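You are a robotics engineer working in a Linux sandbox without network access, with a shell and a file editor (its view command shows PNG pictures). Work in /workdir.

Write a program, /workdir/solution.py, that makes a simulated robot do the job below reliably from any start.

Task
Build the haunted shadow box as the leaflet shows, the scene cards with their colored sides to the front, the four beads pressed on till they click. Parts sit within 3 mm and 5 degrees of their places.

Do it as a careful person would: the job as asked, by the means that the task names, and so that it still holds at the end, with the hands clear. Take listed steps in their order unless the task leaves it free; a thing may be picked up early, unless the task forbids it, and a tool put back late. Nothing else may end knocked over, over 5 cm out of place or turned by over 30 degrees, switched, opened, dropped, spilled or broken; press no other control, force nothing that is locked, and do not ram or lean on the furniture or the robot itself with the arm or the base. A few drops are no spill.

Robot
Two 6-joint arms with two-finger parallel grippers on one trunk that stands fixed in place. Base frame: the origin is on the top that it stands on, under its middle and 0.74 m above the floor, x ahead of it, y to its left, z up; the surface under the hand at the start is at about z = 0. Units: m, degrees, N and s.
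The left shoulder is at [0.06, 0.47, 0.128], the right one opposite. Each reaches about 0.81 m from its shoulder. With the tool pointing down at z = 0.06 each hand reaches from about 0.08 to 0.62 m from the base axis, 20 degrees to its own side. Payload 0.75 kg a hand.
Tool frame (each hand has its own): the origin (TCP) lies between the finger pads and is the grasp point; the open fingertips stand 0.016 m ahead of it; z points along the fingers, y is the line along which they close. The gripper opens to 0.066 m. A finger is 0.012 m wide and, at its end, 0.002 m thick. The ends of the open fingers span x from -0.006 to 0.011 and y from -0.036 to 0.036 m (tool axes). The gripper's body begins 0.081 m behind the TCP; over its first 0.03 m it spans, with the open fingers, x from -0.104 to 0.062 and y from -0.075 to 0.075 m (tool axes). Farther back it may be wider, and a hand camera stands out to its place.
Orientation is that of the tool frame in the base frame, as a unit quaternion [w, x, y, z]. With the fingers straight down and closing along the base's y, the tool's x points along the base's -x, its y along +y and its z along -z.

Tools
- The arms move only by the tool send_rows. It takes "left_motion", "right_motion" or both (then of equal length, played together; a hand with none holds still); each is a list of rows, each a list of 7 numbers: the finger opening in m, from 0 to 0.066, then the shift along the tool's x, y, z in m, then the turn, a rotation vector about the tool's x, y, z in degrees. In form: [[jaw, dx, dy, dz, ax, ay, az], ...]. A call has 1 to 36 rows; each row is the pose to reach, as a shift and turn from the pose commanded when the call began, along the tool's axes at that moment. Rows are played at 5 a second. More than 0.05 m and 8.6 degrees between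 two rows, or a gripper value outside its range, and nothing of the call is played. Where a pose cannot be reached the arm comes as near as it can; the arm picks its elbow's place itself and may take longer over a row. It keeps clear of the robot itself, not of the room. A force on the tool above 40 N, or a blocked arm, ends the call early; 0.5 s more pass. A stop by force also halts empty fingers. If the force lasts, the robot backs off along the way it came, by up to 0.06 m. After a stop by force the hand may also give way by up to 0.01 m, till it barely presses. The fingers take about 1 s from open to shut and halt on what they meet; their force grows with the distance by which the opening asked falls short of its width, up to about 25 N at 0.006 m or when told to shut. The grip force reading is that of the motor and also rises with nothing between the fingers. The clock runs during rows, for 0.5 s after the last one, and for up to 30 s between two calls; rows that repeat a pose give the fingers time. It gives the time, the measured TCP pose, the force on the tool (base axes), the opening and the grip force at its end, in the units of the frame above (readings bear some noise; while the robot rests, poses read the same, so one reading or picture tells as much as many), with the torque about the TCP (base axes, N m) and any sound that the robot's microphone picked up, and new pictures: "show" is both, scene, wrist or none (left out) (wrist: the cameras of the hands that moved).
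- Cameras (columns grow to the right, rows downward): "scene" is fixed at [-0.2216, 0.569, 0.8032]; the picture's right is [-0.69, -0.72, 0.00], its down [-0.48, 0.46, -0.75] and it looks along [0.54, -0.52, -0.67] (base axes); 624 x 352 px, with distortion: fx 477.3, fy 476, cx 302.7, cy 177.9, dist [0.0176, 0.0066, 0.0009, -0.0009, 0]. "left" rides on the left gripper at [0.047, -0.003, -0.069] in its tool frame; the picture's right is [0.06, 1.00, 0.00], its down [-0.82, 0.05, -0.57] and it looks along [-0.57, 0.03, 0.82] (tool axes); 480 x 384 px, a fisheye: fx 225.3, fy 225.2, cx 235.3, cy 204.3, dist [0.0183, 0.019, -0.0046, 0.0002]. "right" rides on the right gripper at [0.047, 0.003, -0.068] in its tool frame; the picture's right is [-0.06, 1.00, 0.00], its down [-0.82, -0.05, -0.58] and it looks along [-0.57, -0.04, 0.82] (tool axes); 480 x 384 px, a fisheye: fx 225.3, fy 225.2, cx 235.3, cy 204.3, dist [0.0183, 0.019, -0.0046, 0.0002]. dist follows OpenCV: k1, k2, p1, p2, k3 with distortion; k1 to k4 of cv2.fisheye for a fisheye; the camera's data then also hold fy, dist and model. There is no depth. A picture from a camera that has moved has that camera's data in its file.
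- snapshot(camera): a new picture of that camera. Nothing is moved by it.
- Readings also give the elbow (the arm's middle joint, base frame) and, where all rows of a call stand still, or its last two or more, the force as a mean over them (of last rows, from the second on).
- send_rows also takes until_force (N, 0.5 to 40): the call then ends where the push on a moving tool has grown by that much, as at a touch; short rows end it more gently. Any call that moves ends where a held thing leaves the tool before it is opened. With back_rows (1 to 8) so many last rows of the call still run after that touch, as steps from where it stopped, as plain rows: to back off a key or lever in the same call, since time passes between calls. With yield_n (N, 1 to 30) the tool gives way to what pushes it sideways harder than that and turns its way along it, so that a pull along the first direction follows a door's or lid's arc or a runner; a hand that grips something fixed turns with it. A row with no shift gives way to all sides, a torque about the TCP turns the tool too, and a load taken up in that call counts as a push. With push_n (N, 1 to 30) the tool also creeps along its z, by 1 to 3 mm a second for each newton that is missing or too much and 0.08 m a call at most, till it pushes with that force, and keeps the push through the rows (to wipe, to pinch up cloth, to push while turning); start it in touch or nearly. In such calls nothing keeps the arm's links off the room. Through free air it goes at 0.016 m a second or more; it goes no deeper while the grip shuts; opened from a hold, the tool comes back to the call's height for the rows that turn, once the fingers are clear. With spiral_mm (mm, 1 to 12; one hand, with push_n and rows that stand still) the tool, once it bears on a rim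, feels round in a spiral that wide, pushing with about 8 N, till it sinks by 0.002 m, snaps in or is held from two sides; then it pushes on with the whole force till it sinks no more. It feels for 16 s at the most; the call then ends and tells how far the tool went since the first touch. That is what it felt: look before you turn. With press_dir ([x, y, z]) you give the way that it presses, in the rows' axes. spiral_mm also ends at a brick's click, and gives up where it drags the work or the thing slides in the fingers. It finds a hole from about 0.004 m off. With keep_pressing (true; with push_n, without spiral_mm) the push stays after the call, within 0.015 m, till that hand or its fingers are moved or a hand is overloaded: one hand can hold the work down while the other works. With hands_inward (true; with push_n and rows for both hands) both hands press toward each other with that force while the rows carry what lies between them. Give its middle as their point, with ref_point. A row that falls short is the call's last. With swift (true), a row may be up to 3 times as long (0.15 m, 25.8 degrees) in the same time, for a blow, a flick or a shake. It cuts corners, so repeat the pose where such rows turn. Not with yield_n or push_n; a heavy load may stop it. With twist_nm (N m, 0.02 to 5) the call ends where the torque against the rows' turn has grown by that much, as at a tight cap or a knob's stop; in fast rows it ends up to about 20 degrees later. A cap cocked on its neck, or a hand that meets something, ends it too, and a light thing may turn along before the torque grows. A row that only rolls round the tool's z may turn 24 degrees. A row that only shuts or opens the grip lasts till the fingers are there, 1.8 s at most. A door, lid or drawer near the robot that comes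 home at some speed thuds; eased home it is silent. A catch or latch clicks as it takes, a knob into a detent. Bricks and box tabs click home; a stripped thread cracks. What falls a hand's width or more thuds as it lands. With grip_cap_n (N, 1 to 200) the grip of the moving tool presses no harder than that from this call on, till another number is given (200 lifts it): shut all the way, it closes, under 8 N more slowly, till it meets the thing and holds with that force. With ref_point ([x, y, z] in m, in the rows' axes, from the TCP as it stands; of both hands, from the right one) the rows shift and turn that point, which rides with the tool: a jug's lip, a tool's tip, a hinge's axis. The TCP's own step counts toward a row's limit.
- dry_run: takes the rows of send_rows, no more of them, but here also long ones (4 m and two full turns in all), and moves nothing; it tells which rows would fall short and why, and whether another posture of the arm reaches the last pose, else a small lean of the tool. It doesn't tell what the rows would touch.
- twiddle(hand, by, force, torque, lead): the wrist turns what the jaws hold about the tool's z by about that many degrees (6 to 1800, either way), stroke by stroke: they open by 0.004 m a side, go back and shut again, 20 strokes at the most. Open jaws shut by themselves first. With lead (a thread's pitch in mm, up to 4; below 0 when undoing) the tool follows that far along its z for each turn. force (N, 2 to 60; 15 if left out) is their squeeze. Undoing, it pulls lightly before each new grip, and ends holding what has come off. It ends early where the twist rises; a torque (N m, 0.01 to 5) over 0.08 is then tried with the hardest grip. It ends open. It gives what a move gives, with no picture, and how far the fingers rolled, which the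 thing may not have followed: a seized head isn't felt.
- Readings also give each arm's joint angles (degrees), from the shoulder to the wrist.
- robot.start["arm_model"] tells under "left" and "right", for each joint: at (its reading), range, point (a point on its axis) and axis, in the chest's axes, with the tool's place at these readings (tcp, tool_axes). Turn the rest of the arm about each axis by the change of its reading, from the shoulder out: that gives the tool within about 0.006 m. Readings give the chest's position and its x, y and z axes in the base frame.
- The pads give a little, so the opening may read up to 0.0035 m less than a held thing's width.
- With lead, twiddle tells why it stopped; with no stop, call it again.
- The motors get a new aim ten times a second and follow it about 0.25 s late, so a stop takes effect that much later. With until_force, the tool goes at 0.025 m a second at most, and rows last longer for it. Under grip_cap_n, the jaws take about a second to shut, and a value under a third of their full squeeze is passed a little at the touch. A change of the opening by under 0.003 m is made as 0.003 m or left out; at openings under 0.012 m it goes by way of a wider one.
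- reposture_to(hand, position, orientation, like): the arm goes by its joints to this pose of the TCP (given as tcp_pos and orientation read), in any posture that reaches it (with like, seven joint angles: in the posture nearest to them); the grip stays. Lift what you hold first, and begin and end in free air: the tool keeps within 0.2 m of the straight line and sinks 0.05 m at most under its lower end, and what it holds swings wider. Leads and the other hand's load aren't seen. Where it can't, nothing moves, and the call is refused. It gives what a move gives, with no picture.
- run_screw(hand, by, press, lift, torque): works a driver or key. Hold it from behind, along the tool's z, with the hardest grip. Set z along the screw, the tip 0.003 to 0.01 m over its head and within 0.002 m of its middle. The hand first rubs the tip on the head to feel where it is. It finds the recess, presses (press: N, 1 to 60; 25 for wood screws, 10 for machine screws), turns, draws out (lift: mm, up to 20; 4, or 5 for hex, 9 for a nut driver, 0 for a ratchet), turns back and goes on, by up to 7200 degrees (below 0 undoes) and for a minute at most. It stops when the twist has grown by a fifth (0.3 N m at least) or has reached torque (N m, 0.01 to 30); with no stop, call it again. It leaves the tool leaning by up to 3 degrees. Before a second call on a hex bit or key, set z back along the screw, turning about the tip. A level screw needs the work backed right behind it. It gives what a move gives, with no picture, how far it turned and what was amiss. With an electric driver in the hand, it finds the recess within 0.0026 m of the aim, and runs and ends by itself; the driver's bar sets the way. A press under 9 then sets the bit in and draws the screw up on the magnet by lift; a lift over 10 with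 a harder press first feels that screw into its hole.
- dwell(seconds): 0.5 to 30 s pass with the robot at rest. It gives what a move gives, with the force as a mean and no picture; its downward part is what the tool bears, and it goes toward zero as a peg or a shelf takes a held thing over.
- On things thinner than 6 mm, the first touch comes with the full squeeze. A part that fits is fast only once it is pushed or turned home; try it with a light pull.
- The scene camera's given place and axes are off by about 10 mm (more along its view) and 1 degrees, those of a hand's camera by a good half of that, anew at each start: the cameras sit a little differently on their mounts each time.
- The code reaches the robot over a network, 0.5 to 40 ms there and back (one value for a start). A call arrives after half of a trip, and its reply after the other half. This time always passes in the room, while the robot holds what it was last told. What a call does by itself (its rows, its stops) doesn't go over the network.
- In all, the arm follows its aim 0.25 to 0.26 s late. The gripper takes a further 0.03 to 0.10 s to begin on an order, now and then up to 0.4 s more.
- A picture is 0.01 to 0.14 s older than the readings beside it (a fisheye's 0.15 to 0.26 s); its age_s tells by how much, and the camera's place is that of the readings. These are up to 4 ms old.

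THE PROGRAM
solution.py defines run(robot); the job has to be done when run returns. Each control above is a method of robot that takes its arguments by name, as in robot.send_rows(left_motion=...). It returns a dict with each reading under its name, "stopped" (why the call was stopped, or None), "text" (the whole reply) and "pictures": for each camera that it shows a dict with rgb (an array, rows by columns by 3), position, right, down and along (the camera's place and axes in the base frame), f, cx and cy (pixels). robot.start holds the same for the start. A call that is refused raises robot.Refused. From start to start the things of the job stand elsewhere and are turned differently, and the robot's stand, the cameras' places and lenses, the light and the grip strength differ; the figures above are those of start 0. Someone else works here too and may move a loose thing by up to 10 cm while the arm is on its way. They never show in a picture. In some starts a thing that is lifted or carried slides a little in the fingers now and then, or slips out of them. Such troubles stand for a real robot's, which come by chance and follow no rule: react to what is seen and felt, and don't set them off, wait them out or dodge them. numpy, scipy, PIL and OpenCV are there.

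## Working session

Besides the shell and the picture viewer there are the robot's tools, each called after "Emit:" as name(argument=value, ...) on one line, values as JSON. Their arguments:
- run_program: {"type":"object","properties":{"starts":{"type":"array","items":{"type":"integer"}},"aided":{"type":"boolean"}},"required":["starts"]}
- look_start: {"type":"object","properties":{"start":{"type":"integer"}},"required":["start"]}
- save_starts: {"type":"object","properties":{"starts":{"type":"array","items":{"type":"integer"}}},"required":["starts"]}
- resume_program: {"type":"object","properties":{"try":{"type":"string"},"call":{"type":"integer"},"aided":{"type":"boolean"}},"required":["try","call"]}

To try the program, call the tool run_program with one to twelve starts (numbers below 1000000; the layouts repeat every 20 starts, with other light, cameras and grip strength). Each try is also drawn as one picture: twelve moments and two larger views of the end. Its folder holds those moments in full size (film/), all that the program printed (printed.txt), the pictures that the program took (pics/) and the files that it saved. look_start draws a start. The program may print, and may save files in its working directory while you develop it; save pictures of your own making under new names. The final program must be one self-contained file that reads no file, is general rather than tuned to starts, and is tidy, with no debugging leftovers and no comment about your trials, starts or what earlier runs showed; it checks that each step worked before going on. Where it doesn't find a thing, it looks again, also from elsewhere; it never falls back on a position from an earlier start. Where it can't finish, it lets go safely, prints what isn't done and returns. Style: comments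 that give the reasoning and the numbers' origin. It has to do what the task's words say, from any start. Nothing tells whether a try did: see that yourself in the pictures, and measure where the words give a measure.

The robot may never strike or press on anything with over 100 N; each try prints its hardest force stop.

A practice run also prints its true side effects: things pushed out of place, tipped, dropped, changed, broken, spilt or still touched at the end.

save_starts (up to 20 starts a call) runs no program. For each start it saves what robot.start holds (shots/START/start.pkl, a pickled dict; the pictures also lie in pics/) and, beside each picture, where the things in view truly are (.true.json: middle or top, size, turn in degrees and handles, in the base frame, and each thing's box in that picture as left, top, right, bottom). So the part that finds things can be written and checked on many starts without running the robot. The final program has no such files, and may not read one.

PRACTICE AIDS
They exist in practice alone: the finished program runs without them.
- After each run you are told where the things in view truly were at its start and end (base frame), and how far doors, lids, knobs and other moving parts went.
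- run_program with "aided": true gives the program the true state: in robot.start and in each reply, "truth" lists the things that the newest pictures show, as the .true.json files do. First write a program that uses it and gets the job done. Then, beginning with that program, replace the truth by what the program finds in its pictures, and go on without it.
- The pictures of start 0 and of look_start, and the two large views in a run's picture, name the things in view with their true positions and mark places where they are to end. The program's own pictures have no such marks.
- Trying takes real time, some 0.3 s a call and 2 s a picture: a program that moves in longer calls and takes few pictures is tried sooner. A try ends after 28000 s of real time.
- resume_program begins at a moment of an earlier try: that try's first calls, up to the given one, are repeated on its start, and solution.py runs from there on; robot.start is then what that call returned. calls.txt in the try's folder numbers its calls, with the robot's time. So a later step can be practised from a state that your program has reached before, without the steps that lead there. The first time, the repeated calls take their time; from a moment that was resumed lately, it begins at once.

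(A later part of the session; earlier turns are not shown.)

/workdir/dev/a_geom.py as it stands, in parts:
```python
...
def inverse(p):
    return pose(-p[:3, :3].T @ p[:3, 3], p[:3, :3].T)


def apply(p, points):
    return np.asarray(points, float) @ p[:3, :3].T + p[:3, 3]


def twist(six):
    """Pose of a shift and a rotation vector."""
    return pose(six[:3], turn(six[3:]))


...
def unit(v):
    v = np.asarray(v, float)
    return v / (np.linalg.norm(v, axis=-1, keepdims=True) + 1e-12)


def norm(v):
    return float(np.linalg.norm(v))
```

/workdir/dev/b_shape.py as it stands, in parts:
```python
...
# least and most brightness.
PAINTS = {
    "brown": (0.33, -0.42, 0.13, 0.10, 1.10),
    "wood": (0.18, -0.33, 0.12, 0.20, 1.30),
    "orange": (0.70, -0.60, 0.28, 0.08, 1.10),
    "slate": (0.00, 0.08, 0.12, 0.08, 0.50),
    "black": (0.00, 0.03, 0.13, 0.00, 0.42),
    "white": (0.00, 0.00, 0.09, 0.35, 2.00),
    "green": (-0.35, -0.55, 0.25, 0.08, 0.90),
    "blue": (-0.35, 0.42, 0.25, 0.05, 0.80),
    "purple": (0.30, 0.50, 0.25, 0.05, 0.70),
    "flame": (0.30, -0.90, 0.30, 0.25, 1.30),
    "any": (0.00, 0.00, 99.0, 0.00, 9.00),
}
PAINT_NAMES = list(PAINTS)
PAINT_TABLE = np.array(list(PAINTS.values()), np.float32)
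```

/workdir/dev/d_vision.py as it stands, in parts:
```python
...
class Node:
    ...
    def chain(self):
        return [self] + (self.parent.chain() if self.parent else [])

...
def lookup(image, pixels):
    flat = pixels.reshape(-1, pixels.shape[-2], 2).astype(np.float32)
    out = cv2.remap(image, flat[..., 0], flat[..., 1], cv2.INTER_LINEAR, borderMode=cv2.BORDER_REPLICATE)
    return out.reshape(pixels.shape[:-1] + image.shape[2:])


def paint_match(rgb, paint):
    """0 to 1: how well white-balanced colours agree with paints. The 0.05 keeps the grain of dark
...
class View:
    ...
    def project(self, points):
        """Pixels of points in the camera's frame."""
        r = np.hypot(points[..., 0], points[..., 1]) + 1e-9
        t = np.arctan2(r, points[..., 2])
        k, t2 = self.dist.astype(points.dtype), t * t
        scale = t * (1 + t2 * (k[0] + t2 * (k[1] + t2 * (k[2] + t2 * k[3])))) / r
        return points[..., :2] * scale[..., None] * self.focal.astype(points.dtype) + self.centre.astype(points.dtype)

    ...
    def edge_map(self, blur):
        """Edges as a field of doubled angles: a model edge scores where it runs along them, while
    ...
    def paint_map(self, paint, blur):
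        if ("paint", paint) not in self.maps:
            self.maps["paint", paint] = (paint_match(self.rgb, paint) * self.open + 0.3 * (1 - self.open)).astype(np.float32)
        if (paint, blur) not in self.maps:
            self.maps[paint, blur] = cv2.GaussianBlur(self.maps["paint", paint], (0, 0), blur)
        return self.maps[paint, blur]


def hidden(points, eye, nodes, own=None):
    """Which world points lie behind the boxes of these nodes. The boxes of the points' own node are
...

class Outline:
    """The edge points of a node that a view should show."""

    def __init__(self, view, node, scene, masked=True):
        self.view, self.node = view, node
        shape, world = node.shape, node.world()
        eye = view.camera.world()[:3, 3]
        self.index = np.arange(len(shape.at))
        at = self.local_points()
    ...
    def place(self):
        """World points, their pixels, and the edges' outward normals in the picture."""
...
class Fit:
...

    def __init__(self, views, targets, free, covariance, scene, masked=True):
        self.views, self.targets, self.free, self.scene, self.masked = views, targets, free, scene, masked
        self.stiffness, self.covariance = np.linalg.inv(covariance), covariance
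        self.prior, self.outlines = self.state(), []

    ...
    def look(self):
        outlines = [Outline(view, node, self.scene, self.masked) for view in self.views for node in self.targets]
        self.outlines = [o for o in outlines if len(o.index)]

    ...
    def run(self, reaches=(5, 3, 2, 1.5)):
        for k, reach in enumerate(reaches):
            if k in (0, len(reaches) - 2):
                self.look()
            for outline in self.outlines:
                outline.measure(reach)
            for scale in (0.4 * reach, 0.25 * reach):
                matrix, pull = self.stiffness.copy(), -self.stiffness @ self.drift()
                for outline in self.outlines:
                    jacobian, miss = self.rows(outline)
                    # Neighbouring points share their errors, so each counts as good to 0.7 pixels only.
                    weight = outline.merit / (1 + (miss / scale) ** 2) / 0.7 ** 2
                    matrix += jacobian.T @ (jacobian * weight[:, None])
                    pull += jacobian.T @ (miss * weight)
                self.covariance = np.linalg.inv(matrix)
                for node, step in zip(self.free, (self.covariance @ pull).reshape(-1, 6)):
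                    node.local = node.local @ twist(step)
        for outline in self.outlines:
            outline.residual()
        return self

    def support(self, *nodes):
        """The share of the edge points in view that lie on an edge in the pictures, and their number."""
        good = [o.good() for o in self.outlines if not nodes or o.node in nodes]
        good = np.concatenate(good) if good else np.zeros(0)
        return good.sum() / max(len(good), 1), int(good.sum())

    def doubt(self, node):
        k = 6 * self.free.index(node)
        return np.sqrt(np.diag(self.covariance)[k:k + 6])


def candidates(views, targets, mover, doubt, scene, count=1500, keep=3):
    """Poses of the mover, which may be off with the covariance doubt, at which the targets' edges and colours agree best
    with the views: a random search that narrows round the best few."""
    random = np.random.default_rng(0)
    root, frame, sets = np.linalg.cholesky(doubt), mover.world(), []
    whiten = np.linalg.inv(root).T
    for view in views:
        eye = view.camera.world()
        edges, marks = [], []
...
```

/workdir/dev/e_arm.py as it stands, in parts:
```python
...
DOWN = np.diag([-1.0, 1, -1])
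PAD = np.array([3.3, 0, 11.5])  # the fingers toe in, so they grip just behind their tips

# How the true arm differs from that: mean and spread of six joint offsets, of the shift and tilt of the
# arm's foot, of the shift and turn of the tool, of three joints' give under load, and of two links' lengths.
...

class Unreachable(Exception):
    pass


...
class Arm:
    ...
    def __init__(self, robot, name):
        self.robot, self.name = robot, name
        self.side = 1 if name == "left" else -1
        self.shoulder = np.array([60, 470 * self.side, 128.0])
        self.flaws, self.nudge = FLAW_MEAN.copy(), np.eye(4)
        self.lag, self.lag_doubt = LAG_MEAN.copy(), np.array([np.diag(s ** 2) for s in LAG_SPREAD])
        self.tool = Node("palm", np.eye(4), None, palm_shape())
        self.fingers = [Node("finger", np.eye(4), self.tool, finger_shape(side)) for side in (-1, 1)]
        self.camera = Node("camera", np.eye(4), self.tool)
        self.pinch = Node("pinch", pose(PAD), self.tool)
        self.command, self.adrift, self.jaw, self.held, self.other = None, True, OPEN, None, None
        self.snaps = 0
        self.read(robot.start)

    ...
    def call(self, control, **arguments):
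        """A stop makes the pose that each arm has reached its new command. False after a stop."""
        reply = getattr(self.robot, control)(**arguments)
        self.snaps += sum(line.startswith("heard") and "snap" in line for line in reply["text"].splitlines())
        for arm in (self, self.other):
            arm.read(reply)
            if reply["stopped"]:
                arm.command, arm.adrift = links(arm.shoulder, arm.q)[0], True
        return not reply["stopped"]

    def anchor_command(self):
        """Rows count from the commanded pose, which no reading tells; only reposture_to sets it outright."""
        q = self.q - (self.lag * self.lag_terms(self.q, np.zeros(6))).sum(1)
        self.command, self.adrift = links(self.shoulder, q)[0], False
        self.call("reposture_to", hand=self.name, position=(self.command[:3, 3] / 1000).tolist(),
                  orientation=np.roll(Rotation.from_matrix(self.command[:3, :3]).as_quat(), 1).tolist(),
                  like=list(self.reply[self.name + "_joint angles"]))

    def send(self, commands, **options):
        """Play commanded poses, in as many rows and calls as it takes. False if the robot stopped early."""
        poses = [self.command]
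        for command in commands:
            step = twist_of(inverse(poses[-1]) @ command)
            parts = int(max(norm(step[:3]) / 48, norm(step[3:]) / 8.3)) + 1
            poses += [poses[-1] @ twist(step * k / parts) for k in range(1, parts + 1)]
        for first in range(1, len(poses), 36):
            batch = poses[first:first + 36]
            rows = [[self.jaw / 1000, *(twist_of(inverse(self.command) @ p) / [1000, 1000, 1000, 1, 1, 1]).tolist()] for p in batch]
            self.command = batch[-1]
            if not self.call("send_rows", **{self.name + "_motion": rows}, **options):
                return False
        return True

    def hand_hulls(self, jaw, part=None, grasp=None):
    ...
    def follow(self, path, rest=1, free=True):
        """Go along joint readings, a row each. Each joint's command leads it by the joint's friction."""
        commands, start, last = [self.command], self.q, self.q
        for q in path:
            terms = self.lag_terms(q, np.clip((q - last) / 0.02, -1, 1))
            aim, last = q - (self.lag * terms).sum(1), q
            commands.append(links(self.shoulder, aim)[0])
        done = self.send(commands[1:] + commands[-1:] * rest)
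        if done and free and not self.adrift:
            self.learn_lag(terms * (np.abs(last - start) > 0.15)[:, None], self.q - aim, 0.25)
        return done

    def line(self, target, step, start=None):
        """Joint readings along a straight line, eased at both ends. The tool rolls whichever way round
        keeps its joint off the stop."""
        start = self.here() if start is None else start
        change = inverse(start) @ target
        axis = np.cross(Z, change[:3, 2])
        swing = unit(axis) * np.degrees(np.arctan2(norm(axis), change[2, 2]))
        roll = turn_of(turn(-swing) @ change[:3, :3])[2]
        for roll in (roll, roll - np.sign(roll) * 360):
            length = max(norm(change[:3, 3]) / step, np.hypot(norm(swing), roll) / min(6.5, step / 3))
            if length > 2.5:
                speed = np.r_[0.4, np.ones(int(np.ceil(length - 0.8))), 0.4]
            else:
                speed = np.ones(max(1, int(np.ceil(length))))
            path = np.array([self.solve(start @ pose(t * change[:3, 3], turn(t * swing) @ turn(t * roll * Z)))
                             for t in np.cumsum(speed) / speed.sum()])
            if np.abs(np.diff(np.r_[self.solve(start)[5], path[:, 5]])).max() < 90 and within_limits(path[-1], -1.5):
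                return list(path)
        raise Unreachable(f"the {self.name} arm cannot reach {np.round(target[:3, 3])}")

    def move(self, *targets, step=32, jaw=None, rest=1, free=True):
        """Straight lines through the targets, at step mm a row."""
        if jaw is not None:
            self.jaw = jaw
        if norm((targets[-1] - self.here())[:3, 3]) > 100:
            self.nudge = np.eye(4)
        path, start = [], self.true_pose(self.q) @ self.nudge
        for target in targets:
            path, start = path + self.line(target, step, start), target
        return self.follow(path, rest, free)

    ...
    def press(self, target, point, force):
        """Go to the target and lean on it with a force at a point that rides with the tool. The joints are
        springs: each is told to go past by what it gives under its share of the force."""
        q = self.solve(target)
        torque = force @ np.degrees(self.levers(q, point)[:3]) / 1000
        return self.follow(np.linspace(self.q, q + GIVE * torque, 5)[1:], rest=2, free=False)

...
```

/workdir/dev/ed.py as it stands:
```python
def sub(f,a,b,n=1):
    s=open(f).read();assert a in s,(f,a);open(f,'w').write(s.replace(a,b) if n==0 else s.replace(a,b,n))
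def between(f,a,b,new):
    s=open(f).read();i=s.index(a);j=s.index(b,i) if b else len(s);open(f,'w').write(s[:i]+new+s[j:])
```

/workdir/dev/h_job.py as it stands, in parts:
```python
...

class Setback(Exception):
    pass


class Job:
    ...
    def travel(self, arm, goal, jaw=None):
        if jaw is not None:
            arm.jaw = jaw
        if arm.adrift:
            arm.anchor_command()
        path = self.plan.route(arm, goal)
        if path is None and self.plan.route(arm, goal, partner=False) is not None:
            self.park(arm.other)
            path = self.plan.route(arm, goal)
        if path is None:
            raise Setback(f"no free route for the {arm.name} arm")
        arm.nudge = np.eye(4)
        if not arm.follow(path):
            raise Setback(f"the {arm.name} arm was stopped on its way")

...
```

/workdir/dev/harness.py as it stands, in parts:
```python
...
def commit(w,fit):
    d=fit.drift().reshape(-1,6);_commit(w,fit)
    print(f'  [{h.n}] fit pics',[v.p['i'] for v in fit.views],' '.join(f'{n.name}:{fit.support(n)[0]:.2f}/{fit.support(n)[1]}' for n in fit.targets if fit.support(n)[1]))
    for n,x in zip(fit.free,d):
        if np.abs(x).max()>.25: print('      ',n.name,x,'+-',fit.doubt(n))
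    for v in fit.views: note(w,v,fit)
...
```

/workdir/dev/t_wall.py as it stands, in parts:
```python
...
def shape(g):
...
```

```bash
cd /workdir/dev && cp -r ../dev /tmp/dev_backup_016 && python3 - <<'E'
from ed import *
between('b_shape.py','PAINTS = {','PAINT_NAMES =','''PAINTS = {
    "brown": (0.25, -0.33, 0.11, 0.10, 1.10),
    "wood": (0.14, -0.26, 0.11, 0.20, 1.30),
    "orange": (0.57, -0.56, 0.22, 0.06, 1.10),
    "slate": (0.00, 0.05, 0.10, 0.08, 0.50),
    "black": (0.03, -0.02, 0.12, 0.00, 0.40),
    "white": (0.03, -0.07, 0.09, 0.27, 2.00),
    "green": (-0.25, -0.48, 0.19, 0.08, 0.90),
    "blue": (-0.16, 0.41, 0.18, 0.05, 0.80),
    "purple": (0.27, 0.38, 0.18, 0.05, 0.70),
    "flame": (0.16, -0.38, 0.22, 0.25, 1.30),
}
''')
between('d_vision.py','def candidates(',None,'''class Match:
    """Scores how well the targets' edges and colours would agree with the views if the mover, a node that
    they hang on, were shifted and turned. It is coarse, but fast enough for thousands of trials."""

    def __init__(self, views, targets, mover, scene):
        random, frame, self.sets = np.random.default_rng(0), mover.world(), []
        for view in views:
            eye = view.camera.world()
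            edges, marks = [], []
            for node in targets:
                outline = Outline(view, node, scene, masked=False)
                points, _, normal = outline.place()
                plain = ~outline.crease | (node.shape.dark[outline.index] > 0)
                edges.append(np.c_[points, normal[:, 0] ** 2 - normal[:, 1] ** 2, 2 * normal[:, 0] * normal[:, 1]][plain])
                marks.append(marks_in_view(view, node, scene))
            edges, marks = random.permutation(np.vstack(edges))[:140], random.permutation(np.vstack(marks))[:60]
            sign = (mover in targets[0].chain()) - (mover in view.camera.chain())
            if sign and len(edges):
                points = apply(inverse(frame), np.vstack([edges[:, :3], marks[:, :3]])).astype(np.float32)
                self.sets.append((view, sign, inverse(eye) @ frame, points, edges[:, 3:].astype(np.float32), marks[:, 3].astype(int)))

    def score(self, trials, blur):
        rotations, total = Rotation.from_rotvec(trials[:, 3:], degrees=True).as_matrix(), np.zeros(len(trials))
        for view, sign, to_camera, points, angles, paints in self.sets:
            r, t = rotations, trials[:, :3]
            if sign < 0:
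                r = r.transpose(0, 2, 1)
                t = -np.einsum("nij,nj->ni", r, t)
            r, t = (to_camera[:3, :3] @ r).astype(np.float32), apply(to_camera, t).astype(np.float32)
            pixels = view.project(points @ r.transpose(0, 2, 1) + t[:, None])
            total += (lookup(view.edge_map(blur), pixels[:, :len(angles)]) * angles).sum(2).mean(1)
            for paint in set(paints):
                total += lookup(view.paint_map(paint, blur), pixels[:, len(angles):][:, paints == paint]).sum(1) * 0.7 / len(paints)
        return total / max(len(self.sets), 1)

    def apart(self, a, b):
        """How many pixels two trials lie apart in the first view."""
        view, sign, to_camera, points = self.sets[0][:4]
        at = [view.project(apply(to_camera @ (twist(x) if sign > 0 else inverse(twist(x))), points[::5])) for x in (a, b)]
        return np.median(np.linalg.norm(at[0] - at[1], axis=1))


def candidates(views, targets, mover, doubt, scene, count=1500, keep=3):
    """Poses of the mover, which may be off with the covariance doubt, at which the targets agree best with
    the views: a random search that narrows round the best few."""
    random, root, match = np.random.default_rng(0), np.linalg.cholesky(doubt), Match(views, targets, mover, scene)
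    if not match.sets:
        return [mover.local.copy()]
    whiten = np.linalg.inv(root).T

    def score(trials, blur):
        return match.score(trials, blur) - 0.01 * ((trials @ whiten) ** 2).sum(1)

    # The search starts as blurred as its trials lie apart in the picture.
    extent = np.sqrt(sum(match.apart(np.zeros(6), step) ** 2 for step in root.T))
    blurs = [b for b in (8.0, 5.0, 3.0) if b < 0.25 * extent] + [2.0, 1.2]
    trials = random.normal(size=(count, 6)) @ root.T
    trials[0] = 0
    seeds = []
    for trial in trials[np.argsort(-score(trials, blurs[0]))[:count // 10]]:
        if len(seeds) < keep and all(match.apart(trial, seed) > 1.5 * blurs[0] for seed in seeds):
            seeds.append(trial)
    results = []
    for mean in seeds:
        covariance = doubt * min(0.6, 2.5 * blurs[0] / extent) ** 2
        for blur in np.repeat(blurs, 2):
            trials = mean + random.normal(size=(130, 6)) @ np.linalg.cholesky(covariance + 1e-9 * np.eye(6)).T
            trials[0] = mean
            scores = score(trials, blur)
            elite = trials[np.argsort(-scores)[:14]]
            covariance = 0.35 * covariance + 0.75 * (elite - mean).T @ (elite - mean) / len(elite)
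            mean = elite[:7].mean(0)
        results.append((-scores.max(), mover.local @ twist(mean)))
    return [local for _, local in sorted(results, key=lambda r: r[0])]
''')
sub('d_vision.py','''class Outline:''','''def marks_in_view(view, node, scene):
    """The world points and paints of a node's colour marks that face the camera and aren't hidden."""
    world, marks, eye = node.world(), node.shape.marks, view.camera.world()[:3, 3]
    at = apply(world, marks[:, :3])
    seen = (unit(eye - at) * (marks[:, 3:6] @ world[:3, :3].T)).sum(1) > 0.1
    return np.c_[at, marks[:, 6]][seen & ~hidden(at, eye, [n for n in scene if n not in view.own], node)]


def colour_match(views, node, scene):
    """0 to 1: how well the views show a node's colours; 0.5 if they show none of its marks."""
    matches = [np.array([0.5])]
    for view in views:
        marks = marks_in_view(view, node, scene)
        if len(marks):
            pixels = view.pixels(marks[:, :3])[None]
            match = paint_match(lookup(view.rgb, pixels)[0], marks[:, 3].astype(int))
            matches.append(match[lookup(view.open, pixels)[0] > 0.99])
    return np.concatenate(matches).mean()


class Outline:''')
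sub('d_vision.py','''        """The share of the edge points in view that lie on an edge in the pictures, and their number."""
        good = [o.good() for o in self.outlines if not nodes or o.node in nodes]
        good = np.concatenate(good) if good else np.zeros(0)
        return good.sum() / max(len(good), 1), int(good.sum())
''','''        """The share of the edge points in view that lie on an edge in the pictures, and how many are in view."""
        good = np.concatenate([np.zeros(0)] + [o.good() for o in self.outlines if not nodes or o.node in nodes])
        return good.sum() / max(len(good), 1), len(good)

    def merit(self):
        share, count = self.support()
        return share ** 2 * count
''')
sub('d_vision.py','''
    def doubt(self, node):
        k = 6 * self.free.index(node)
        return np.sqrt(np.diag(self.covariance)[k:k + 6])
''','')
sub('d_vision.py','''    def __init__(self, views, targets, free, covariance, scene, masked=True):
        self.views, self.targets, self.free, self.scene, self.masked = views, targets, free, scene, masked''','''    def __init__(self, views, targets, free, covariance, scene):
        self.views, self.targets, self.free, self.scene = views, targets, free, scene''')
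sub('d_vision.py','Outline(view, node, self.scene, self.masked)','Outline(view, node, self.scene)')
sub('d_vision.py','''            for scale in (0.4''','''            for scale in (0.4''')

# arm
sub('e_arm.py','''class Unreachable(Exception):
    pass
''','''class Setback(Exception):
    """A step didn't go as planned. The job takes stock and goes on from how things are."""
''')
sub('e_arm.py','raise Unreachable(','raise Setback(')
sub('e_arm.py','''        self.snaps = 0
''','''        self.snaps, self.retreat = 0, []
''')
sub('e_arm.py','''its new command. False after a stop."""''','''its new command."""''')
between('e_arm.py','        return not reply["stopped"]','    def anchor_command','''        if reply["stopped"]:
            raise Setback(f"the {self.name} arm {reply['stopped']}")

''')
sub('e_arm.py','''    def send(self, commands, **options):
        """Play commanded poses, in as many rows and calls as it takes. False if the robot stopped early."""''','''    def send(self, commands):
        """Play commanded poses, in as many rows and calls as it takes."""''')
sub('e_arm.py','''            if not self.call("send_rows", **{self.name + "_motion": rows}, **options):
                return False
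        return True
''','''            self.call("send_rows", **{self.name + "_motion": rows})
''')
sub('e_arm.py','''        done = self.send(commands[1:] + commands[-1:] * rest)
        if done and free and not self.adrift:''','''        self.send(commands[1:] + commands[-1:] * rest)
        if free and not self.adrift:''')
sub('e_arm.py','''        return done
''','')
sub('e_arm.py','        return self.follow(path, rest, free)','        self.follow(path, rest, free)')
sub('e_arm.py','        return self.follow(np.linspace','        self.follow(np.linspace')
sub('e_arm.py','''PAD = np.array([3.3, 0, 11.5])  # the fingers toe in, so they grip just behind their tips
''','''PAD = np.array([3.3, 0, 11.5])  # the fingers toe in, so they grip just behind their tips
EMPTY = 0.9  # shut on nothing the opening reads 0, on the thinnest part 1.9
''')
sub('harness.py',"'+-',fit.doubt(n))","'+-',np.sqrt(np.diag(fit.covariance))[6*fit.free.index(n):][:6])")
E
grep -n "depth, \|class " f_world.py
```

```text
13:class Grip:
28:class Part(Node):
39:class Candle(Part):
40:    depth, drop, play, turns, gates = TENON, 5, 1, range(0, 360, 10), (12 * Z,)
44:class Wall(Part):
46:    depth, tip, gates = TENON, -TENON * Z, (-30 * Y + 6 * Z, 30 * Y + 6 * Z)
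50:class Card(Part):
52:    depth, drop, play = WALL_HEIGHT, 11, 2
56:class Roof(Part):
57:    depth, play = PIN_TOP - POST_TOP, 1.5
61:class Bead(Part):
62:    depth, play, turns = PIN_TOP - POST_TOP - 4, 1, range(0, 360, 20)
66:class Figure(Part):
67:    depth, tip = TENON, -TENON * Z
81:class World:
```

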